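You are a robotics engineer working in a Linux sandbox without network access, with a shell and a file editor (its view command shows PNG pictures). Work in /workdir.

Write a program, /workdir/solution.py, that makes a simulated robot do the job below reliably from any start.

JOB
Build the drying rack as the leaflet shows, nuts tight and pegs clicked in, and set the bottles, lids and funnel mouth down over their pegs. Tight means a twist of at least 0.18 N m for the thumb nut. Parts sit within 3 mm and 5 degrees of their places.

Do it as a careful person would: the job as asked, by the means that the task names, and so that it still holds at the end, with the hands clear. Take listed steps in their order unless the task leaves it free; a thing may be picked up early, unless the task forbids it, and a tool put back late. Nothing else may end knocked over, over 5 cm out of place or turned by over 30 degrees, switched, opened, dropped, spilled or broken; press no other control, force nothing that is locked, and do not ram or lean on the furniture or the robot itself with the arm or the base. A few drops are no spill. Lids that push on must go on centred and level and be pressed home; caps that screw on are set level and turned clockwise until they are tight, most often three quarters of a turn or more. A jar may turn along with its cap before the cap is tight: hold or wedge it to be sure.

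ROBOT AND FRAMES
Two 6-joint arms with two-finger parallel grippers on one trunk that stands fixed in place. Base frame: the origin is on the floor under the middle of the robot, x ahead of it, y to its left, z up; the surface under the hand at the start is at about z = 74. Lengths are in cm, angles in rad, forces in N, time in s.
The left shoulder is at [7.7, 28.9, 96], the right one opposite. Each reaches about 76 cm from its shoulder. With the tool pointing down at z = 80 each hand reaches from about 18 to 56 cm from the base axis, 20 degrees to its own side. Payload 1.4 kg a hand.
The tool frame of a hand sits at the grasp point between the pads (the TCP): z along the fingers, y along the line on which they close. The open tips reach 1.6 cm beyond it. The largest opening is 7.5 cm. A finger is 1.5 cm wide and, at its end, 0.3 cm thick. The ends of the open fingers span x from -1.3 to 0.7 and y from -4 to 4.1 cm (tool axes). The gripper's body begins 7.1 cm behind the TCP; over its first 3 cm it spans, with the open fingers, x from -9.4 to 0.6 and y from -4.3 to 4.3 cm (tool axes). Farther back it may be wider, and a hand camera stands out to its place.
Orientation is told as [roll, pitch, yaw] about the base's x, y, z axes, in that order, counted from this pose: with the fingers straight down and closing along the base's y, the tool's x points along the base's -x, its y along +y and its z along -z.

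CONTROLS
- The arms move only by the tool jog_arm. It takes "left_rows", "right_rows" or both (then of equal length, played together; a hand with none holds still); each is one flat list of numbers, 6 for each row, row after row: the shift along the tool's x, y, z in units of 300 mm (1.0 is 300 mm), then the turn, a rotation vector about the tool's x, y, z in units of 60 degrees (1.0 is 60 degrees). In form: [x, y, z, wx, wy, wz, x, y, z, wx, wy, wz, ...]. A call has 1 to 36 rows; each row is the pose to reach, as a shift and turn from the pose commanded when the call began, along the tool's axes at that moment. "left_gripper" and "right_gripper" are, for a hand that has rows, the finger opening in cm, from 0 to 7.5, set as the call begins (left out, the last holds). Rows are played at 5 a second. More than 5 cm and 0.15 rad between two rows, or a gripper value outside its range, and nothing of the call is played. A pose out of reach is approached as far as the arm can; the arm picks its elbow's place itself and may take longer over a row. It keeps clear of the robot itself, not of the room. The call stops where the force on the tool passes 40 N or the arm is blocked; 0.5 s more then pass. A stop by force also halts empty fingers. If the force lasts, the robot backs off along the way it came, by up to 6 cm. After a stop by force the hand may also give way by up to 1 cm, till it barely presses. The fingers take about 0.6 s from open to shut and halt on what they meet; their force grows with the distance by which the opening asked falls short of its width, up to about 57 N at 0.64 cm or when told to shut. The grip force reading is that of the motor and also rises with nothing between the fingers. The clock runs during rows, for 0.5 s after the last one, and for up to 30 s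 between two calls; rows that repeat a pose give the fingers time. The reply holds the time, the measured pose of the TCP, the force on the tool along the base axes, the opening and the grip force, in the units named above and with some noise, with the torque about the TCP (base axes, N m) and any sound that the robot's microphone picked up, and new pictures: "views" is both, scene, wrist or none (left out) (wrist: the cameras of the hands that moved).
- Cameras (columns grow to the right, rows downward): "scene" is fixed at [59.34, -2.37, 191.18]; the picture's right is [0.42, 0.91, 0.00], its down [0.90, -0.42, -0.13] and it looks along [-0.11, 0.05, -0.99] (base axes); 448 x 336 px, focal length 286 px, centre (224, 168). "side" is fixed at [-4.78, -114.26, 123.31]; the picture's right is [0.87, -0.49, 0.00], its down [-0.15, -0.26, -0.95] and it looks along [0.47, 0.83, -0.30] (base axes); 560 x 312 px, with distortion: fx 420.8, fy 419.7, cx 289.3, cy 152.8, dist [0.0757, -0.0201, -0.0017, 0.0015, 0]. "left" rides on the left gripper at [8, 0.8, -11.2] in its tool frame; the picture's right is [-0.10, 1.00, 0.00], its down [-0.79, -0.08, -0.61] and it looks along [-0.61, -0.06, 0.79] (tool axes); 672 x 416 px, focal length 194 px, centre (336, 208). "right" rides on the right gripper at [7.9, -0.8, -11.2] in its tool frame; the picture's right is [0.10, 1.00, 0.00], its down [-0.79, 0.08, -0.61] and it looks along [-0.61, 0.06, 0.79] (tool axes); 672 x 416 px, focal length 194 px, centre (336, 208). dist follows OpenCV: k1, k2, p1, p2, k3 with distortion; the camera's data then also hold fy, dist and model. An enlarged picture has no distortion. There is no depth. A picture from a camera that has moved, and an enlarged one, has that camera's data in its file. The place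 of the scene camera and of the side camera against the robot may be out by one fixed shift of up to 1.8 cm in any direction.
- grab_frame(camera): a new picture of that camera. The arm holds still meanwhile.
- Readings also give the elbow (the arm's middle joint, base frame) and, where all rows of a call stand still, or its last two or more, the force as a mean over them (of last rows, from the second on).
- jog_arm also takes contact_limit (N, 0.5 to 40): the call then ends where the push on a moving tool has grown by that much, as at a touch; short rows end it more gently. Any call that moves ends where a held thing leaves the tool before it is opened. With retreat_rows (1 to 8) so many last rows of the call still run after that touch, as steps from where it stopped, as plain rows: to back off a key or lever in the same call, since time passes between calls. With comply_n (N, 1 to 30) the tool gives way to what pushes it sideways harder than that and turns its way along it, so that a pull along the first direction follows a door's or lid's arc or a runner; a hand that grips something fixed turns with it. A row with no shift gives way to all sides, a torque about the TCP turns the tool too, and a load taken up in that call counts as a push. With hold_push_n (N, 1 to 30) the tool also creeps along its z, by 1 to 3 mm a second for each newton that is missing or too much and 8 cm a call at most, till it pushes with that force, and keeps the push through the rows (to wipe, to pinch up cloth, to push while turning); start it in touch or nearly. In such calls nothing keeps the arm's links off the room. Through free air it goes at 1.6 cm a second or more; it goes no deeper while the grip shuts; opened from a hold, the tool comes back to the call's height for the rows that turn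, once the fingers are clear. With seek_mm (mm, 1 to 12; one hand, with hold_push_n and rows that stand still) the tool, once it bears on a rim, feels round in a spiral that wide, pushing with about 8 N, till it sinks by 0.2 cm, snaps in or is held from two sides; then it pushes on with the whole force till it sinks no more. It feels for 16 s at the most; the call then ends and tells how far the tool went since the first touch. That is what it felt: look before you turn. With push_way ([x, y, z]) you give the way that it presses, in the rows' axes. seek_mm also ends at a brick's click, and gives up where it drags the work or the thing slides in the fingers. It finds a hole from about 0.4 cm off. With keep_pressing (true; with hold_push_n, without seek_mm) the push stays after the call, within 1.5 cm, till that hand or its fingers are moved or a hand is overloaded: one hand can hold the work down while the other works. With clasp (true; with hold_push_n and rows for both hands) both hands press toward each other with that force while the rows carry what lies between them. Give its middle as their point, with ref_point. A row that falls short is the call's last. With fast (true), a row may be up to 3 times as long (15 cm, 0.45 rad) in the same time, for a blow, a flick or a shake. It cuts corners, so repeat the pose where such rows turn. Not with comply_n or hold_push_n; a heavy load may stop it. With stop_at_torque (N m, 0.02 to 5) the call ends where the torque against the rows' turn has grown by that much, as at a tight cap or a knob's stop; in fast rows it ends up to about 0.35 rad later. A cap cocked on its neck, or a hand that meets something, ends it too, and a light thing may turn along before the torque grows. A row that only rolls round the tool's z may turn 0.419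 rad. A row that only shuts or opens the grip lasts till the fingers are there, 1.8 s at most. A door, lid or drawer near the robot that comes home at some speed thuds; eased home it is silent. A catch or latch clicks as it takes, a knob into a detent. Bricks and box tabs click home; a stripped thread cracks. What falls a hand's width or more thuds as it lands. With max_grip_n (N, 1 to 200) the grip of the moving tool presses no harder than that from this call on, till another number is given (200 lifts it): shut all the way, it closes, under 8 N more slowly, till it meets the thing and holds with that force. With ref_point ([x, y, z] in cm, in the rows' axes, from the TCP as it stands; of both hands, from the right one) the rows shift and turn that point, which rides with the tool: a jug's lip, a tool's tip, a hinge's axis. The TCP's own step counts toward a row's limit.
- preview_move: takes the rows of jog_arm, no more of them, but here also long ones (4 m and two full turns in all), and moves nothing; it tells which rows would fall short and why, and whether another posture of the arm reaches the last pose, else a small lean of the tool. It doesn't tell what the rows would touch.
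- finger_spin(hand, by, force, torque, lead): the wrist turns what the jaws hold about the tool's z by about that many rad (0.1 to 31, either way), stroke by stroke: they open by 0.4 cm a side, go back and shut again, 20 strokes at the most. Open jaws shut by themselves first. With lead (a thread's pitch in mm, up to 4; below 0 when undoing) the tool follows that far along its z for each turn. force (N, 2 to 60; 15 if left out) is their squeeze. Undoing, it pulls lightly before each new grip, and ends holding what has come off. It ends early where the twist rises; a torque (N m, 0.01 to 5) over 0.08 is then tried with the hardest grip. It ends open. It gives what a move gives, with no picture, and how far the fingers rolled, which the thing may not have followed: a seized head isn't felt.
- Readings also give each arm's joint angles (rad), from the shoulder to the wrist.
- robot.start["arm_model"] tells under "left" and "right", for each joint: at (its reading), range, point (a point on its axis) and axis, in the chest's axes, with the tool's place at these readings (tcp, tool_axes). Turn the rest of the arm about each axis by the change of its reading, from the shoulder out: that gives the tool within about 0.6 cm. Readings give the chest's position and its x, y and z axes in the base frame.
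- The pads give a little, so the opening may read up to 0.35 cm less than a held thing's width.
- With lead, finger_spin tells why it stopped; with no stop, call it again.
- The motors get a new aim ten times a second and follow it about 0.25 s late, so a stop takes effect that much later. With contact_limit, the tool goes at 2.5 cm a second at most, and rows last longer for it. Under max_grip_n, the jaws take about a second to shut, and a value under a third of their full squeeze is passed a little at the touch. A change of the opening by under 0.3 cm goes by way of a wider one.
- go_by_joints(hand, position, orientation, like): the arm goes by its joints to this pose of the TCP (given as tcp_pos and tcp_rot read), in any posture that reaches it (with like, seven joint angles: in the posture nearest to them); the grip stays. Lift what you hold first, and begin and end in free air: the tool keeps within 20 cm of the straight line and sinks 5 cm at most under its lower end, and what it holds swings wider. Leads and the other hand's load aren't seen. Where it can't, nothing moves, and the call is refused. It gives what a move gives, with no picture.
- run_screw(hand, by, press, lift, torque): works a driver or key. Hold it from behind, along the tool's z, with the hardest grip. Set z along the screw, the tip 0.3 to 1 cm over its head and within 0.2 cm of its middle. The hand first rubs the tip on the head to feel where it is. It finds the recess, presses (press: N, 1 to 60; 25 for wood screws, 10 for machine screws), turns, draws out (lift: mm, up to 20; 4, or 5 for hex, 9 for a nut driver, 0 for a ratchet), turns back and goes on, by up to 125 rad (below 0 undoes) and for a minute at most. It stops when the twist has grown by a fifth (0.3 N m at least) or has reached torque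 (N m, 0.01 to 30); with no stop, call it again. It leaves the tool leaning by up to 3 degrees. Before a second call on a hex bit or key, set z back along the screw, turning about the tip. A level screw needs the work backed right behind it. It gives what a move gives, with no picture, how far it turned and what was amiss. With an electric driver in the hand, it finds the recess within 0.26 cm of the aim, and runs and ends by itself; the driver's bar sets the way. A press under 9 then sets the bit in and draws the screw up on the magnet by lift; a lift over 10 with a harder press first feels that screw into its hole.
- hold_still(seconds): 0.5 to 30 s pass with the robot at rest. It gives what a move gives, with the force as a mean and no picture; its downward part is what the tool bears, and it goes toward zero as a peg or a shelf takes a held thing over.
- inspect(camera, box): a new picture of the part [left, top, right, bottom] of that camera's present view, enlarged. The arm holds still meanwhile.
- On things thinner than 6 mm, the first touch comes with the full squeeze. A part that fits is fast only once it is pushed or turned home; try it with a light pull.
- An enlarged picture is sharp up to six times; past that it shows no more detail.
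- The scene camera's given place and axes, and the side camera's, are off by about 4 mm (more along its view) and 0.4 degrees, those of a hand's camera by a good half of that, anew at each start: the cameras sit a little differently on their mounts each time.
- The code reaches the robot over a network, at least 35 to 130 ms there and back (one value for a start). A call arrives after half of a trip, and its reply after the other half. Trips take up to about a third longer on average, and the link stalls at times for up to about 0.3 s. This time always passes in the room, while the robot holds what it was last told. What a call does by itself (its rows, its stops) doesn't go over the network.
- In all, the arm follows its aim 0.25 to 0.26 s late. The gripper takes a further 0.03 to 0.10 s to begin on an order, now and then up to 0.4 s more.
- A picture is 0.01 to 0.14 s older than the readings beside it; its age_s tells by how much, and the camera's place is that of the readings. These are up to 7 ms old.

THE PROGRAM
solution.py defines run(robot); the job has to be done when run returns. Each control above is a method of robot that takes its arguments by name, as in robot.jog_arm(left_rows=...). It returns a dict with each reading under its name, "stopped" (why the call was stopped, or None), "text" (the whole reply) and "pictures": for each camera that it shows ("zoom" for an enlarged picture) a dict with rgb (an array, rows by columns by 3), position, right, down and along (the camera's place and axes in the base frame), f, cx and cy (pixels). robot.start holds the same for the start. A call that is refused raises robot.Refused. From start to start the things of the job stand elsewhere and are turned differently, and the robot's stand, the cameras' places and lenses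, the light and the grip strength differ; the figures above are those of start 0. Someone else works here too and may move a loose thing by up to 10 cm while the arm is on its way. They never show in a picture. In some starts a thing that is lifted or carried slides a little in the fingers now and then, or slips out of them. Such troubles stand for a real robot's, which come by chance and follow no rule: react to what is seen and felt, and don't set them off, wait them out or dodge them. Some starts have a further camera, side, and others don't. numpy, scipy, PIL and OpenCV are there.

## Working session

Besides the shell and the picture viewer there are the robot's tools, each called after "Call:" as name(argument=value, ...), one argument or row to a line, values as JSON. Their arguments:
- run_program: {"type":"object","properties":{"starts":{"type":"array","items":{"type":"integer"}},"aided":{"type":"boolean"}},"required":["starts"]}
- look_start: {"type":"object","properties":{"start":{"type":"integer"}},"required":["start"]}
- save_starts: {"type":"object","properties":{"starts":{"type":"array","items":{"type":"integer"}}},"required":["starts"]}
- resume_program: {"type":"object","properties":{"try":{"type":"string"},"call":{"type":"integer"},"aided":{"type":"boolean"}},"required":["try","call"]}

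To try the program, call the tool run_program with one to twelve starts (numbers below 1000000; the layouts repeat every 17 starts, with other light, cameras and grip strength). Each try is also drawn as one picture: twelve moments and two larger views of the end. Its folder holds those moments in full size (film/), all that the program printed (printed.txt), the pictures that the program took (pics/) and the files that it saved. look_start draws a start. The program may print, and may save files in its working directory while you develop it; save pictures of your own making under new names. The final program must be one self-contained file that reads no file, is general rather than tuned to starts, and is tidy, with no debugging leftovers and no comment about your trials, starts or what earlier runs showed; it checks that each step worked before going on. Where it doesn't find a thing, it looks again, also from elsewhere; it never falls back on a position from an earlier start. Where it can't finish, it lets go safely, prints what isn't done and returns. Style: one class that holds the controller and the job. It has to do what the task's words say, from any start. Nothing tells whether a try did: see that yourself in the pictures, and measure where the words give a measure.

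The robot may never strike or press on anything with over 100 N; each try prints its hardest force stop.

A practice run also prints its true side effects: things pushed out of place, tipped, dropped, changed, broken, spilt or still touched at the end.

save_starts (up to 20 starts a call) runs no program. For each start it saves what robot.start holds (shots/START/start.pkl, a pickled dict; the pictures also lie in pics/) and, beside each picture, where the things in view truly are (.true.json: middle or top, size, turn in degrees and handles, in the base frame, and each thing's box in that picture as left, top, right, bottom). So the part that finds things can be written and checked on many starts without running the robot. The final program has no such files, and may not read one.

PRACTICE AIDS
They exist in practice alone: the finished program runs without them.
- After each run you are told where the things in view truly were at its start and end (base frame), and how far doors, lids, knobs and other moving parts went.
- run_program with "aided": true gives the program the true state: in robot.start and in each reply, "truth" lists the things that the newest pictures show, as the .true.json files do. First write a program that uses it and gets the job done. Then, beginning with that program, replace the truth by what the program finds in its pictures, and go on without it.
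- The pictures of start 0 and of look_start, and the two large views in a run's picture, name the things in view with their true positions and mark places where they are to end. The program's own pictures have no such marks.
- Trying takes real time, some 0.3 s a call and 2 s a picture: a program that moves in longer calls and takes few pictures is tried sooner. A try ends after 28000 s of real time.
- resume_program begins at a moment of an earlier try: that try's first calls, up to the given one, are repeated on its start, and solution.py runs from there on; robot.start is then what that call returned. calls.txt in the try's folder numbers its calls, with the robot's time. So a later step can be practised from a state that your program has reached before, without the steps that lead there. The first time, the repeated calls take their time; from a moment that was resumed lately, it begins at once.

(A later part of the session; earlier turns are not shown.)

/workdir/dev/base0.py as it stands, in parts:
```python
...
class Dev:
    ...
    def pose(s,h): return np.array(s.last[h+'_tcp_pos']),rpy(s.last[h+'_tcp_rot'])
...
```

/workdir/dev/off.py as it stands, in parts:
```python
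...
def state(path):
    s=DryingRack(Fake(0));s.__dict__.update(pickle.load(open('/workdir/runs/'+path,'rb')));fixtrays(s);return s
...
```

```bash
cd /workdir; cat runs/050_start53/out.txt | cut -c1-300
```

```text
[198s #1] (9) t deck score 0.22 204 moved [-1.49 -1.03 -1. -1.29 1.93 -0.19]
[198s #1] [ 28.53 67.97 -57.56 76.88 -0.6 -1.78] [28.48 68.12 0. 32.31 77.01 90.58 -1.78] [0.2 1.5 1.6] [-0.04 0. -0.01]
[198s #2] unsteady [ 0.16 -0.02 0.2 ]
[200s #4] (10) t deck score 0.62 168 moved [ 0.65 0.26 0.18 0.65 0.12 -0.07]
[200s #4] [ 28.47 68.34 -57.71 77.29 -0.51 -1.84] [28.48 68.12 0. 32.72 77.01 90.58 -1.78] [3.7 2. 1.6] [-0.1 0.06 -0.06]
[200s #5] (11) t deck score 0.64 174 moved [ 0.64 0.25 0.19 0.36 -0.13 -0.17]
[200s #5] [ 28.47 68.34 -57.71 77.29 -0.51 -1.84] [28.48 68.12 0. 32.72 77.01 90.58 -1.78] [3.7 2. 1.6] [-0.1 0.06 -0.06]
[203s #7] (12) t deck score 0.64 167 moved [ 0.65 0.28 0.19 0.64 0.21 -0.01]
[203s #7] [ 28.45 68.27 -57.53 77.18 -0.51 -1.86] [28.48 68.12 0. 32.72 77.01 90.58 -1.78] [3.3 1.8 2.2] [-0.03 0.06 -0.03]
[205s #9] (13) t deck score 0.63 174 moved [ 0.63 0.27 0.2 0.63 -0. -0.05]
[205s #9] [ 28.44 68.17 -57.32 77.06 -0.51 -1.87] [28.48 68.12 0. 32.77 77.01 90.58 -1.78] [2.6 2.2 0.7] [-0.06 0.02 -0.04]
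[207s #11] (14) t deck score 0.63 166 moved [ 0.67 0.29 0.16 0.59 0.19 -0.11]
[207s #11] [ 28.44 68.3 -57.5 77.18 -0.57 -1.75] [28.48 68.12 0. 32.77 77.01 90.58 -1.78] [3.2 2.9 1.1] [-0.1 0.05 -0.06]
[209s #13] (15) t deck score 0.63 167 moved [ 0.67 0.29 0.17 0.61 0.09 -0.13]
[209s #13] [ 28.45 68.18 -57.24 77.04 -0.57 -1.74] [28.48 68.12 0. 32.77 77.01 90.58 -1.78] [2.7 1.8 1.7] [-0.09 0.05 -0.01]
[213s #15] (16) t deck score 0.62 169 moved [ 0.66 0.3 0.18 0.64 -0. -0.11]
[213s #15] [ 28.44 68.04 -56.91 76.85 -0.57 -1.75] [28.42 68.18 0. 32.89 77.01 90.58 -1.78] [2.8 1.6 1.5] [-0.08 0.08 -0.04]
[218s #16] END
```

```bash
cd /workdir; F='True \[\| False \[\|still there\|~\|travel\|trim\|again\|SAVED\|held '; grep -v "$F" runs/048_start48/out.txt | sed -n '/STEP 6/,/STEP 7/p' | cut -c1-170 | head -40; echo; grep -v "$F" runs/048_start59/out.txt | sed -n '/STEP 8/,/STEP 9/p' | cut -c1-150 | head -64; sed -n 110,189p src/60_plan.py
```

```text
[971s #531] STEP 6 long peg
[971s #531] MISHAP no long peg is within reach
[1038s #601] STEP 6 long peg
[1038s #601] MISHAP no long peg is within reach
[1107s #668] search block 0.753
[1107s #668] STEP 6 long peg
[1107s #668] move long peg right 0.4 final [ 41.95 -48.84 74.14] [[ 0.13 0. -0.99] [-0.27 0. 4.57]]
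[1141s #670] (60) examine long peg score 0.61 86 moved [ 0.09 -0.07 -0.1 0.18 -0.35 27.51]
[1144s #673] (61) examine long peg score 0.54 96 moved [ 0.05 0.03 -0.01 0.07 -0.01 27.51]
[1146s #675] at grasp [ 0.06 -0.05 -0.07]
[1149s #676] shut 0.76 0.86
[1150s #677] shut 0.76 0.86
[1152s #679] (62) gauge long peg score 0.52 42 moved [ 0.03 -0.01 -0.01 -0.07 0.22 0.02]
[1152s #679] move long peg right 0.0 final [ 42.1 -48.93 77.5 ] [[ 0.13 0. -0.99] [-0.39 0. 4.64]]
[1160s #683] (63) gauge long peg score 0.66 42 moved [-0.02 -0. 0.04 0.26 -0.1 0.07]
[1160s #683] (64) rack deck score 0.64 628 moved [-0.04 -0.01 0.06 -0.02 0.06 0.06]
[1160s #683] miss 3.0 [ 0.02 0.05 0.11 -0.22 0.05 0.24]
[1162s #686] (65) gauge long peg score 0.65 42 moved [-0. 0. -0.01 -0.03 0.16 0.07]
[1162s #686] (66) rack deck score 0.61 588 moved [ 0.01 -0.06 -0.05 -0.12 -0.03 0.05]
[1162s #686] miss 1.5 [ 0.07 0.04 0.06 0.04 -0.08 0.11]
[1168s #687] tapped 0.08 [-0.02 0.02 0.75 0.13 -0.02 0.03]
[1169s #688] pressed 7 0 [-0. 0.02 0.47 0.15 -0.08 0.08] [-0. -0.01 -0. ] [-3.2 -1. 4. ] 
[1170s #689] pressed 10 0 [-0. 0.02 0.36 0.17 -0.13 0.04] [ 0. -0.02 -0. ] [-0.6 1.4 8. ] 
[1171s #690] pressed 13 0 [-0. 0.01 0.18 0.13 -0.08 0.02] [ 0. -0.03 -0. ] [-1.2 0.1 11.3] 
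[1172s #691] pressed 15 0 [ 0.03 0.02 -0.11 0.12 -0.07 -0.06] [ 0. -0.04 -0. ] [ 2.2 0.6 14.6] heard: snap
[1173s #692] pressed 15 -0.4 [ 0.03 0.04 -0.12 0.56 -0.94 0.04] [-0.19 -0.13 0. ] [ 1.2 2.2 15.4] heard: snap
[1180s #696] STEP 7 short peg

[1126s #610] STEP 8 short peg
[1126s #610] move short peg right 2.3 final [ 63.76 -43.96 74.08] [[ 0.5 0. -0.87] [-0.48 0. 4.03]]
[1137s #613] (80) examine short peg score 0.6 86 moved [-0.01 0.01 -0.02 -0.23 0.5 13.51]
[1140s #616] (81) examine short peg score 0.54 88 moved [-0.01 0.02 -0. 0.01 0. 13.51]
[1144s #620] at grasp [ 0.11 -0.01 0.36]
[1147s #623] (82) examine short peg score 0.54 89 moved [-0.03 -0.05 0. 0. -0.01 13.51]
[1152s #627] at grasp [-0.02 -0.06 -0.35]
[1154s #630] (83) examine short peg score 0.54 88 moved [ 0.01 0.03 -0.01 0.01 -0.01 13.51]
[1155s #631] at grasp [-0.03 0.04 -0.29]
[1156s #632] MISHAP the hand is kept off the short peg
[1224s #702] STEP 8 short peg
[1224s #702] move short peg right 2.9 final [ 63.77 -43.98 74.14] [[ 0.71 0. -0.71] [-0.78 0. 2.71]]
[1237s #704] (84) examine short peg score 0.57 91 moved [-0.03 0.04 -0.05 0.51 0.93 13.54]
[1240s #707] (85) examine short peg score 0.43 92 moved [-0. 0.02 -0. -0.01 -0.03 13.54]
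[1241s #708] at grasp [0.05 0.04 0.11]
[1244s #709] shut 1.8 1.9
[1245s #710] shut 1.73 1.9
[1247s #712] (86) gauge short peg score 0.44 67 moved [-0.06 -0.09 0.03 -0.14 0.39 -0.08]
[1247s #712] move short peg right 2.5 final [ 63.45 -44.01 77.13] [[ 0.71 0. -0.7 ] [-0.79 0.04 2.57]]
[1256s #716] (87) gauge short peg score 0.43 67 moved [ 0.02 -0. 0. -0.18 -0.47 0.1 ]
[1256s #716] (88) rack deck score 0.56 640 moved [-0.12 -0.05 -0.1 -0.22 0.36 -0.02]
[1256s #716] miss 3.0 [-0.29 -0.02 -0.32 0.07 1.07 -0.01]
[1259s #719] (89) gauge short peg score 0.43 68 moved [ 0.04 0.03 -0.06 -1.35 1.77 0.01]
[1259s #719] (90) rack deck score 0.51 542 moved [-0.02 0.03 -0.01 0.11 -0.09 -0.05]
[1259s #719] miss 1.5 [-0.2 0.09 -0. 1.55 -1.8 -0.13]
[1269s #721] tapped 0.08 [ 0.13 -0.12 0.78 -0.22 0.22 -0.2 ]
[1270s #722] pressed 7 0 [ 0.18 -0.02 0.67 0.08 -0.2 -0.17] [-0.11 0.03 -0. ] [ 1.8 -0.1 4.7] 
[1271s #723] pressed 10 0 [ 0.17 0.11 0.48 0.49 -0.71 -0.11] [-0.19 0.04 -0. ] [0.9 0.3 8.9] 
[1272s #724] pressed 13 0 [ 0.19 0.15 0.36 0.81 -1.09 -0.04] [-0.28 -0.02 -0. ] [-0.9 -0.4 12.3] 
[1273s #725] pressed 15 0 [ 0.14 0.08 -0.07 0.81 -1.15 -0.06] [-0.37 -0.09 -0. ] [ 0.8 -0.3 13. ] heard: snap
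[1275s #726] STOP stopped in row 3 (right hand): the arm was blocked (hand on something outside); the commanded pose is now the measured one | ['stops
[1275s #726] pressed 15 -0.4 [ 0.23 0.12 0.1 1.85 -2.63 -0.11] [-0.6 -0.25 0. ] [-2.2 -0.5 3.5] heard: snap
[1282s #731] STEP 9 short peg
        room = free * (np.minimum(room, 8) - 0.01 * np.abs(offsets[..., 1]))
        poses = []
        for _ in range(10 if lying else 24):
            cell = np.unravel_index(room.argmax(), room.shape)
            if room[cell] > form.radius + 1.5:
                poses += lying_poses(kind, GRID[cell], floor[cell], 8) if lying else [level(*GRID[cell], floor[cell])]
                room[np.linalg.norm(GRID - GRID[cell], axis=-1) < (11 if lying else 6.5)] = 0
        return poses

    def plan(self, thing, goal, effort, holder=None):
        """The best next move of a part toward its goal: how to take it, and where to put it.

        With effort 1 it may be stood somewhere on its way, and with effort 2 also laid down, to be gripped anew.
        With no goal it is to go to any place well away from where it is.
        """
        kind, arms = thing.kind, list(self.arms.values())
        aside, goal = goal is None, thing.pose if goal is None else goal
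        relief = self.relief(thing, thing.pose, goal)
        grasps, widths, tilts, drawbacks = self.grasps(kind)
        if holder:
            grasps, widths = np.r_[grasps, invert(thing.grip)[None]], np.r_[widths, thing.width]
            tilts, drawbacks = np.r_[tilts, np.inf], np.r_[drawbacks, 0]

        def strains(pose, play, chosen=slice(None)):
            return np.array([self.stances(arm, kind, pose, grasps[chosen], widths[chosen], relief, play)[0].min(1) for arm in arms])

        if holder:
            starts = np.where(np.outer([arm is holder for arm in arms], tilts == np.inf), 0, np.inf)[None]
        else:
            starts = np.array([strains(thing.pose, WIDE), strains(thing.pose, NARROW) + 1])
        for failed in self.shunned:
            starts[:, list(SIDE).index(failed.arm.name)] += 0.8 * (np.abs(tilts - failed.tilt) < 10 * DEG)
        starts, onward = starts + drawbacks, strains(goal, NARROW) + (np.inf if aside else 0)
        stops, places = np.zeros(onward.shape, int), [goal]
        if effort and np.isfinite(starts).any() and kind != "deck":
            rankings = [drawbacks, *starts.min(0), *(onward + drawbacks)]
            for lying in range(effort):
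                poses = self.resting_places(kind, relief, lying)
                places += [pose for pose in poses if not aside or np.linalg.norm((pose - goal)[:2, 3]) > 14]
                if lying and poses:  # only shallow grasps suit a part that lies on the table
                    suited = np.min([strains(pose, WIDE) for pose in poses[:8]], (0, 1))
                    rankings += [ranking + suited for ranking in rankings]
            chosen = np.unique([np.where(tilts == tilt, ranking, np.inf).argmin() for tilt in np.unique(tilts) for ranking in rankings])
            costs = np.array([onward[:, chosen]] + [strains(pose, WIDE, chosen) + 0.8 * (pose[2, 2] < 0.9) for pose in places[1:]])
            for _ in range(3):
                rests = (costs + drawbacks[chosen] + onward[:, chosen]).min((1, 2)) + REGRIP
                totals = costs if aside else costs + np.r_[0, rests[1:]][:, None, None]
                onward[:, chosen], stops[:, chosen] = totals.min(0), totals.argmin(0)
        wide, hand, index = np.unravel_index((starts + onward).argmin(), starts.shape)
        move = Record(thing=thing, arm=arms[hand], cost=(starts + onward).min(), width=widths[index], play=(WIDE, NARROW)[wide],
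                      grasp=grasps[index], tilt=tilts[index], final=stops[hand, index] == 0)
        for name, pose, play in (("start", thing.pose, move.play), ("end", places[stops[hand, index]], NARROW)):
            costs, poses = self.stances(move.arm, kind, pose, grasps[[index]], widths[[index]], relief, play)
            setattr(move, name, poses[costs.argmin()])
        return move

    def choose(self, things, goal, holder=None):
        """The best move of any of these parts, thinking harder while none is good. Its cost is infinite if there is none."""
        for effort, good in enumerate((STRAINED / 2, STRAINED, np.inf)):
            move = min((self.plan(thing, goal, effort, holder) for thing in things), key=lambda move: move.cost)
            if move.cost < good:
                break
        return move

    def make_room(self, things, goal, cost):
        """A move that clears a neighbour away from one of these parts, or None if that would not lower this cost."""
        everything = self.things
        for thing in things:
            corners = carry(thing.pose, SHAPES[thing.kind].corners)
            others = [other for other in everything if other.state == "loose" and other.kind in COUNTS and other.kind != thing.kind]
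            gaps = [self.clearance(corners, [(piece, other.pose) for piece in SHAPES[other.kind].pieces], 9).min() for other in others]
            near = [others[index] for index in np.argsort(gaps) if gaps[index] < 7]
            self.things = [other for other in everything if all(other is not one for one in near)]
            helps = near and self.choose([thing], goal).cost + 2 < cost
            self.things = everything
            for move in (self.plan(other, None, 2) for other in near if helps):
                if move.cost < STRAINED:
                    return move
        return None
```

```bash
cd /workdir; cat > dev/x31.py <<'EOF'
from off import *
for n in ('survey','5','stock2','stock3'):
    s=state(f'048_start48/state_{n}.pkl')
    print(n,[(t.pose[:3,3].round(1).tolist(),t.pose[2,2].round(2),t.state[0],round(getattr(t,'score',0),2)) for t in s.things if t.kind=='long peg'])
EOF
dev/py x31.py; grep 'long peg' runs/048_start48/out.txt | awk -F'[][s]' '$2<=100 || ($2>=971 && $2<=1107)' | cut -c1-170; cat src/50_find.py | sed -n 55,140p
```

```text
survey [([56.7, -10.8, 74.2], np.float64(1.0), 'l', 0), ([24.2, -1.5, 74.2], np.float64(1.0), 'l', 0), ([58.1, 35.6, 73.3], np.float64(0.18), 'l', 0), ([61.4, -36.1, 74.1], np.float64(1.0), 'l', 0)]
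5 [([46.0, 0.1, 75.7], np.float64(1.0), 'p', 0), ([46.0, 6.3, 75.7], np.float64(1.0), 'p', 0), ([58.1, 35.6, 73.3], np.float64(0.18), 'l', 0), ([45.9, -6.1, 75.7], np.float64(1.0), 'p', 0)]
stock2 [([46.0, 0.1, 75.8], np.float64(1.0), 'p', 0), ([46.0, 6.3, 75.7], np.float64(1.0), 'p', 0), ([58.1, 35.8, 73.5], np.float64(0.15), 'l', 0), ([46.0, -6.1, 75.8], np.float64(1.0), 'p', 0)]
stock3 [([46.0, 0.1, 75.8], np.float64(1.0), 'p', 0), ([46.0, 6.3, 75.8], np.float64(1.0), 'p', 0), ([45.9, -6.1, 75.8], np.float64(1.0), 'p', 0), ([41.9, -48.8, 74.1], np.float64(1.0), 'l', 0)]
[67s #70] long peg True [ 42. -49.] [ 41.98 -48.81 74.02] [0. 0. 1.] 5 443 0.28 0.28
[67s #70] long peg True [ 56.75 -10.75] [ 56.74 -10.78 74.23] [ 0. -0. 1.] 5 461 0.31 0.31
[67s #70] long peg True [57.25 41.75] [56.91 41.68 74.49] [ 0. -0. 1.] 5 464 0.06 0.06
[67s #70] long peg True [24.25 -1.5 ] [24.21 -1.51 74.18] [-0. 0.01 1. ] 5 432 0.4 0.4
[67s #70] long peg True [ 61. -35.75] [ 61.41 -36.11 74.1 ] [-0.02 0.01 1. ] 5 462 0.29 0.29
[67s #70] long peg True [57.25 18. ] [57. 18.1 74.47] [-0.01 -0. 1. ] 5 426 0.06 0.06
[67s #70] long peg True [ 57.75 -46.5 ] [ 58.62 -46.64 73.92] [0. 0. 1.] 5 387 0.12 0.12
[67s #70] long peg True [ 23.75 -23.5 ] [ 23.73 -22.85 73.84] [0. 0. 1.] 5 384 0.1 0.1
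[67s #70] long peg True [23.5 42. ] [24.13 41.8 73.94] [0. 0. 1.] 4 330 0.12 0.12
[67s #70] long peg True [23.5 18. ] [22.64 18.28 74. ] [0.02 0. 1. ] 5 399 0.09 0.09
[67s #70] long peg True [42. 42.5] [42.08 42.67 74.69] [ 0.01 -0.02 1. ] 5 423 0.18 0.18
[67s #70] long peg True [ 57.25 -23.75] [ 57.66 -23.68 74.08] [-0. 0. 1.] 5 414 0.06 0.06
[67s #70] long peg True [ 23.5 -46.75] [ 24.02 -46.79 74.73] [ 0. -0. 1.] 5 434 0.08 0.08
[67s #70] long peg True [ 58.25 -42.5 ] [ 58.64 -42.14 73.84] [0. 0.01 1. ] 5 433 0.09 0.09
[67s #70] long peg True [37.75 42.75] [36.88 43.25 73.96] [-0.01 0.01 1. ] 5 420 0.13 0.13
[67s #70] long peg True [64.75 1.5 ] [64.83 1.22 74.49] [0. 0. 1.] 5 479 0.05 0.05
[67s #70] long peg True [84.75 58.75] [84.4 58.73 73.8 ] [-0. 0. 1.] 5 492 0.03 0.03
[67s #70] long peg True [ 62.25 -22.25] [ 62. -23.26 73.91] [0.01 0.01 1. ] 5 476 0.07 0.07
[67s #70] long peg True [ 25.5 -46. ] [ 26.02 -46.81 74.03] [0. 0. 1.] 4 279 0.07 0.07
[67s #70] long peg True [ 38.75 -24.75] [ 38.51 -23.53 74.54] [0. 0. 1.] 5 421 0.07 0.07
[67s #70] long peg True [63.75 -8.5 ] [63.63 -7.61 73.83] [ 0.01 -0.03 1. ] 5 447 0.13 0.13
[67s #70] long peg True [ 61.5 -26. ] [ 63.84 -25.99 73.97] [ 0.01 -0.03 1. ] 5 309 0.24 0.24
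[67s #70] long peg True [ 27.25 -23.25] [ 27.42 -22.66 73.67] [0.01 0. 1. ] 5 379 0.11 0.11
[67s #70] long peg True [ 37.25 -58. ] [ 37.14 -58.03 73.75] [0. 0. 1.] 5 365 0.06 0.06
[67s #70] long peg True [ 62. -45.5] [ 62.04 -45.12 73.86] [-0. -0. 1.] 5 376 0.06 0.06
[67s #70] long peg True [24. 31.5] [23.98 32.02 74.39] [ 0.02 -0. 1. ] 5 427 0.12 0.12
[67s #70] long peg True [65.25 15.25] [66.65 15.18 74.07] [0. 0.02 1. ] 5 391 0.14 0.14
[67s #70] long peg True [38.75 46.75] [39.18 47.34 74.5 ] [-0. -0. 1.] 5 383 0.07 0.07
[67s #70] long peg False [ 42. -49.] [ 41.02 -47.74 75.57] [ 0.66 -0.75 -0.03] 5 392 0.17 0.08
[67s #70] long peg False [57.25 41.75] [58.12 35.61 73.3 ] [-0.11 0.98 0.18] 5 142 0.42 0.36
[67s #70] long peg False [ 61. -35.75] [ 59.53 -36.17 75.09] [0.99 0.12 0. ] 5 377 0.14 0.02
[67s #70] long peg False [57.25 18. ] [51.21 17.2 74.81] [1. 0.01 0.06] 5 363 0.21 -0.02
[67s #70] long peg False [ 57.75 -46.5 ] [ 60.62 -47.19 75.27] [-0.99 -0.11 -0.12] 5 373 0.18 0.1
[67s #70] long peg False [ 23.75 -23.5 ] [ 22.56 -22.37 75.18] [ 0.02 -0.99 -0.12] 5 451 0.21 -0.05
[67s #70] long peg False [23.5 42. ] [22.76 36.06 74.43] [0. 1. 0.06] 4 311 0.25 -0.04
[67s #70] long peg False [23.5 18. ] [23.13 16.96 75.18] [ 0.01 1. -0.07] 5 448 0.26 -0.02
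[67s #70] long peg False [42. 42.5] [48.59 41.66 73.7 ] [-0.98 0.11 0.15] 5 241 0.18 0.05
[67s #70] long peg False [ 57.25 -23.75] [ 57.89 -25.16 75.37] [ 0.63 0.77 -0.03] 5 393 0.19 0.01
[67s #70] long peg False [ 23.5 -46.75] [ 22.68 -41.43 73.83] [-0. -0.98 0.18] 5 307 0.23 -0.05
[67s #70] long peg False [ 58.25 -42.5 ] [ 57.99 -42.82 75.24] [ 0.14 0.97 -0.19] 5 314 0.12 -0.06
[67s #70] long peg False [37.75 42.75] [36.13 41.97 75.61] [ 0.54 0.83 -0.15] 5 303 0.17 0.08
[67s #70] long peg False [64.75 1.5 ] [64.51 1.81 75.02] [-0.1 -1. -0.01] 5 452 0.35 0.02
[67s #70] long peg True [65.75 -1.75] [66.45 -2.03 76.76] [-0. -0. 1.] 5 427 0.05 0.05
[67s #70] long peg False [65.75 -1.75] [66.58 -3.38 77.34] [-0.44 0.85 -0.3 ] 5 381 0.19 0.06
[971s #531] STEP 6 long peg
[971s #531] MISHAP no long peg is within reach
[1038s #601] still there long peg loose 0.403 114 [-0. 0.18 0.24 -1.37 -0.12 0.42]
[1038s #601] STEP 6 long peg
[1038s #601] MISHAP no long peg is within reach
[1107s #668] still there long peg loose 0.26 51 [ 0.06 -0.13 -0.1 -0.72 0.01 0.1 ]
[1107s #668] still there long peg loose 0.02 428 [ 0.08 0.09 0.11 0.06 -0.6 0.01]
[1107s #668] long peg True [ 42. -49.] [ 41.95 -48.84 74.14] [0.01 0. 1. ] 5 447 0.3 0.3
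[1107s #668] long peg True [57.25 41.75] [56.97 42.12 74.57] [-0. -0. 1.] 5 429 0.07 0.07
[1107s #668] long peg True [57. 18.] [56.43 17.44 74.66] [-0. 0. 1.] 5 462 0.08 0.08
[1107s #668] long peg True [ 57.25 -23.5 ] [ 57.52 -23.82 74.65] [-0. 0.02 1. ] 5 461 0.07 0.07
[1107s #668] long peg True [ 57.25 -46.75] [ 57.59 -46.28 73.93] [-0. 0. 1.] 5 413 0.06 0.06
[1107s #668] long peg True [23.5 41.75] [24.13 41.76 74.05] [-0. -0.01 1. ] 5 419 0.11 0.11
[1107s #668] long peg True [42. 42.5] [42.83 43.42 73.81] [ 0.01 -0. 1. ] 5 437 0.14 0.14
[1107s #668] long peg True [ 23.75 -23.5 ] [ 23.65 -22.7 73.85] [-0.01 -0. 1. ] 5 383 0.08 0.08
[1107s #668] long peg True [ 23.5 -46.5] [ 23.46 -46.07 74.44] [0.01 0. 1. ] 5 408 0.08 0.08
[1107s #668] long peg True [ 61. -26.] [ 63.56 -25.87 73.9 ] [ 0.01 -0.04 1. ] 5 342 0.27 0.27
[1107s #668] long peg True [23.25 17.75] [22.72 18. 74.55] [0.01 0.01 1. ] 5 394 0.06 0.06
[1107s #668] long peg True [38. 42.5] [38.01 43.01 74.43] [ 0. -0. 1.] 5 413 0.11 0.11
[1107s #668] long peg True [64.75 1.5 ] [64.23 0.49 73.78] [-0. -0. 1.] 5 367 0.09 0.09
[1107s #668] long peg True [ 38.75 -46. ] [ 38.41 -46.54 74.03] [-0.01 -0.01 1. ] 5 392 0.06 0.06
[1107s #668] long peg True [65. 15.25] [65.38 15.52 74.04] [0.01 0.04 1. ] 5 456 0.16 0.16
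[1107s #668] long peg True [ 38.5 -24.75] [ 38.32 -24.91 73.77] [ 0.01 -0. 1. ] 5 421 0.06 0.06
[1107s #668] long peg True [63.75 -8.5 ] [64.07 -7.51 73.81] [-0. 0.01 1. ] 5 402 0.11 0.11
[1107s #668] long peg True [ 27. -23.25] [ 27.36 -22.62 74.42] [0. 0. 1.] 5 393 0.08 0.08
[1107s #668] long peg True [ 30.25 -14.25] [ 30.11 -14.29 74. ] [-0. 0.02 1. ] 5 434 0.06 0.06
[1107s #668] long peg True [ 33.75 -46.25] [ 33.77 -47.19 74.52] [-0. -0.01 1. ] 3 219 0.08 0.08
[1107s #668] long peg True [34.75 12.75] [34.72 13.79 74.72] [0. 0. 1.] 5 443 0.08 0.08
[1107s #668] long peg True [39. 47.] [39.15 47.39 74.61] [ 0. -0. 1.] 5 443 0.07 0.07
[1107s #668] long peg True [28. 46.25] [27.83 46.1 73.69] [-0.01 -0. 1. ] 5 388 0.09 0.09
[1107s #668] long peg True [ 47.25 -24.5 ] [ 47.48 -24.44 74.65] [ 0. -0. 1.] 5 468 0.07 0.07
[1107s #668] long peg True [ 30.5 -10.25] [ 30.7 -10.54 73.89] [-0. 0.01 1. ] 5 418 0.06 0.06
[1107s #668] long peg True [50.75 13.5 ] [51.04 13.45 74.17] [-0. 0. 1.] 5 449 0.06 0.06
[1107s #668] long peg True [ 25.5 -19.75] [ 25.66 -19.69 74.48] [0. 0. 1.] 5 439 0.07 0.07
[1107s #668] long peg True [84.75 59. ] [85.01 58.95 73.81] [ 0. -0. 1.] 5 488 0.05 0.05
[1107s #668] long peg True [64. -5.5] [65.12 -5.95 73.95] [ 0.01 -0.01 1. ] 5 283 0.14 0.14
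[1107s #668] long peg False [ 42. -49.] [ 41.07 -48.19 75.44] [ 0.76 -0.62 -0.2 ] 5 331 0.23 0.09
[1107s #668] long peg False [57.25 41.75] [57.57 35.86 74.07] [-0.03 1. 0.06] 5 175 0.37 0.05
[1107s #668] long peg False [57. 18.] [58.06 24.31 73.69] [-0.1 -0.99 0.1 ] 5 175 0.31 0.27
[1107s #668] long peg False [ 57.25 -23.5 ] [ 58.17 -22.52 75.72] [ 0.02 -0.99 -0.15] 5 459 0.2 0.05
[1107s #668] long peg False [ 57.25 -46.75] [ 51.13 -46.99 75.48] [ 1. -0.09 -0.02] 5 306 0.18 -0.01
[1107s #668] long peg False [23.5 41.75] [24. 42.77 74.51] [-0.08 -0.96 -0.26] 5 284 0.25 -0.03
[1107s #668] long peg False [42. 42.5] [40.53 41.8 74.46] [ 1. 0.03 -0. ] 5 219 0.35 0.01
[1107s #668] long peg False [ 23.75 -23.5 ] [ 22.57 -21.31 74.98] [ 0.02 -0.99 -0.12] 5 428 0.19 -0.06
[1107s #668] long peg False [ 23.5 -46.5] [ 22.58 -40.78 74.69] [ 0.01 -1. 0.06] 5 356 0.23 -0.05
[1107s #668] long peg False [ 61. -26.] [ 61.31 -26.21 75.09] [ 0.2 0.98 -0.08] 5 411 0.39 0.03
[1107s #668] long peg False [23.25 17.75] [22.39 18.16 75.11] [ 1. -0.01 0. ] 5 441 0.22 -0.01
[1107s #668] long peg False [38. 42.5] [37.17 41.87 74.3 ] [1. 0. 0.02] 5 208 0.39 0.04
[1107s #668] long peg False [64.75 1.5 ] [64.81 -0.49 74.48] [0.05 1. 0.04] 5 386 0.4 -0.01
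[1107s #668] long peg False [ 38.75 -46. ] [ 32.26 -47.64 75.48] [ 1. 0.03 -0.03] 5 319 0.23 0.03
[1107s #668] long peg False [65. 15.25] [65.27 15.6 75.37] [ 0.03 -0.99 -0.1 ] 5 389 0.35 0.05
[1107s #668] long peg True [65.75 -1.75] [65.22 -2.35 76.94] [0. 0. 1.] 5 432 0.05 0.05
[1107s #668] long peg False [65.75 -1.75] [66.02 -3.53 77.76] [-0.27 0.87 -0.42] 5 375 0.19 0.08
[1107s #668] STEP 6 long peg
[1107s #668] move long peg right 0.4 final [ 41.95 -48.84 74.14] [[ 0.13 0. -0.99] [-0.27 0. 4.57]]
    def try_part(self, thing, guesses, views):
        """The best fit of a part from several guesses with their doubts."""
        if len(guesses) > 2:
            first = [self.locate(thing, pose, doubt, views[:3], 2, 0.07) for pose, doubt in guesses]
            guesses = [(first[index].pose, guesses[index][1]) for index in np.argsort([-self.merit(fit) for fit in first])[:3]]
        return max((self.locate(thing, pose, doubt, views, 4, 0.07) for pose, doubt in guesses), key=self.merit)

    @staticmethod
    def merit(fit):
        return fit.score * fit.points / (fit.points + 25)

    @staticmethod
    def flipped(kind, pose):
        """A part end for end in the same place."""
        return pose @ frame(SHAPES[kind].length * UP, turn([np.pi, 0, 0]))

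    def polish(self, thing, fit, floors, views):
        """Tries whether a part fits better a little aside, or end for end."""
        if fit.pose[2, 2] > 0.7:
            doubt = spread(0.25, 0.012, 0.12, 1e-3)
            poses = [level(*(fit.pose[:2, 3] + offset[:2]), floor) for floor in floors for offset in 0.6 * circle(5)]
        else:
            doubt = spread(0.25, 0.04)
            poses = [pose @ frame(shift * UP) for pose in (fit.pose, self.flipped(thing.kind, fit.pose)) for shift in (-0.8, 0, 0.8)]
        return max([fit] + [self.locate(thing, pose, doubt, views, 3, 0.07) for pose in poses], key=self.merit)

    def candidate(self, kind, place, floors, usual, views):
        """The part of a kind that best fits the pictures near a place, with its merit."""
        thing = Record(kind=kind, pose=None, state="loose")
        shown = self.best_views(views, np.r_[place, floors[-1] + 1], 5)
        fit = self.try_part(thing, self.attitudes(kind, place, floors, usual), shown)
        if self.merit(fit) > 0.4 * SURE[kind]:
            fit = self.polish(thing, fit, floors, shown)
        thing.pose, thing.merit = fit.pose, self.merit(fit) - 0.04 * (not usual) - 0.04 * (fit.pose[2, 2] < -0.7)
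        if kind == "long peg" and abs(fit.pose[2, 2]) < 0.5:  # a bare edge fits a lying peg too, but equally well further along
            slid = [self.locate(thing, fit.pose @ frame(shift * UP), spread(0.1, 0.02), shown, 2, 0.07) for shift in (-3, 3)]
            thing.merit -= max(0.0, 1.3 * max(map(self.merit, slid)) - 0.5 * thing.merit)
        self.log(kind, usual, place, fit.pose[:3, 3], fit.pose[:3, 2], len(shown), fit.points, round(self.merit(fit), 2), round(thing.merit, 2))
        return thing

    def distrust(self, thing):
        """What speaks against a part being at a place: a closer look that did not find it there."""
        return 0.15 * sum(kind == thing.kind and np.linalg.norm(point - thing.pose[:3, 3]) < 2 for kind, point in self.empty_places)

    def missing(self, kind):
        return COUNTS[kind] - sum(thing.kind == kind for thing in self.things)

    def find_parts(self, kind, views, overviews):
        """Adds the parts of a kind that are not yet known to the known things."""
        tops, doubtful = self.relief()[0], []
        for overview, usual in itertools.product(overviews, (True, False)):
            for place in self.seeds(kind, overview)[:30 if usual else 16]:
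                top = float(tops[tuple(((place - GRID[0, 0]) / CELL).round().astype(int))])
                floors = (TABLE, TABLE + 0.6) if overview is overviews[0] else (top,)
                if self.missing(kind) and (top > TABLE + 1.5) == (len(floors) == 1) and top < TABLE + 3.2 \
                        and not self.taken(np.r_[place, floors[0] + 1.3], 0.2):
                    thing = self.candidate(kind, place, floors, usual, views)
                    if not self.taken(carry(thing.pose, BULGES[kind] * UP), 0.0):
                        (self.things if usual and thing.merit - self.distrust(thing) > SURE[kind] else doubtful).append(thing)
        for thing in sorted(doubtful, key=lambda thing: self.distrust(thing) - thing.merit):
            if self.missing(kind) and thing.merit > 0.6 * SURE[kind] and not self.taken(carry(thing.pose, BULGES[kind] * UP), 0.0):
                self.things.append(thing)

    def find_all_parts(self, views):
        enlarged = [view for view in views if view.focal > 1.5 * self.lenses[view.arm.name if view.arm else "scene"].focal]
        overviews = [self.overview(enlarged, TABLE + height) for height in (1.3, 3.6)]
        for kind in COUNTS:
            self.find_parts(kind, views, overviews)

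    def obstacles(self, *left_out):
        return [(piece, thing.pose) for thing in self.things if all(thing is not other for other in left_out)
                for piece in SHAPES[thing.kind].pieces]

    @staticmethod
    def clearance(points, obstacles, far=3.0):
        """About how far each point keeps from the obstacles, up to far."""
        flat = points.reshape(-1, 3)
        least, low, high = np.full(len(flat), far), flat.min(0), flat.max(0)
        for piece, pose in obstacles:
            middle, reach = pose[:3, :3] @ piece.middle + pose[:3, 3], piece.radius + far
            if (middle > low - reach).all() and (middle < high + reach).all():
                near = np.flatnonzero(((flat - middle) ** 2).sum(1) < reach ** 2)
                local = (flat[near] - pose[:3, 3]) @ pose[:3, :3]
                least[near] = np.minimum(least[near], (local @ piece.planes[:, :3].T + piece.planes[:, 3]).max(1))
        return least.reshape(points.shape[:-1])
```

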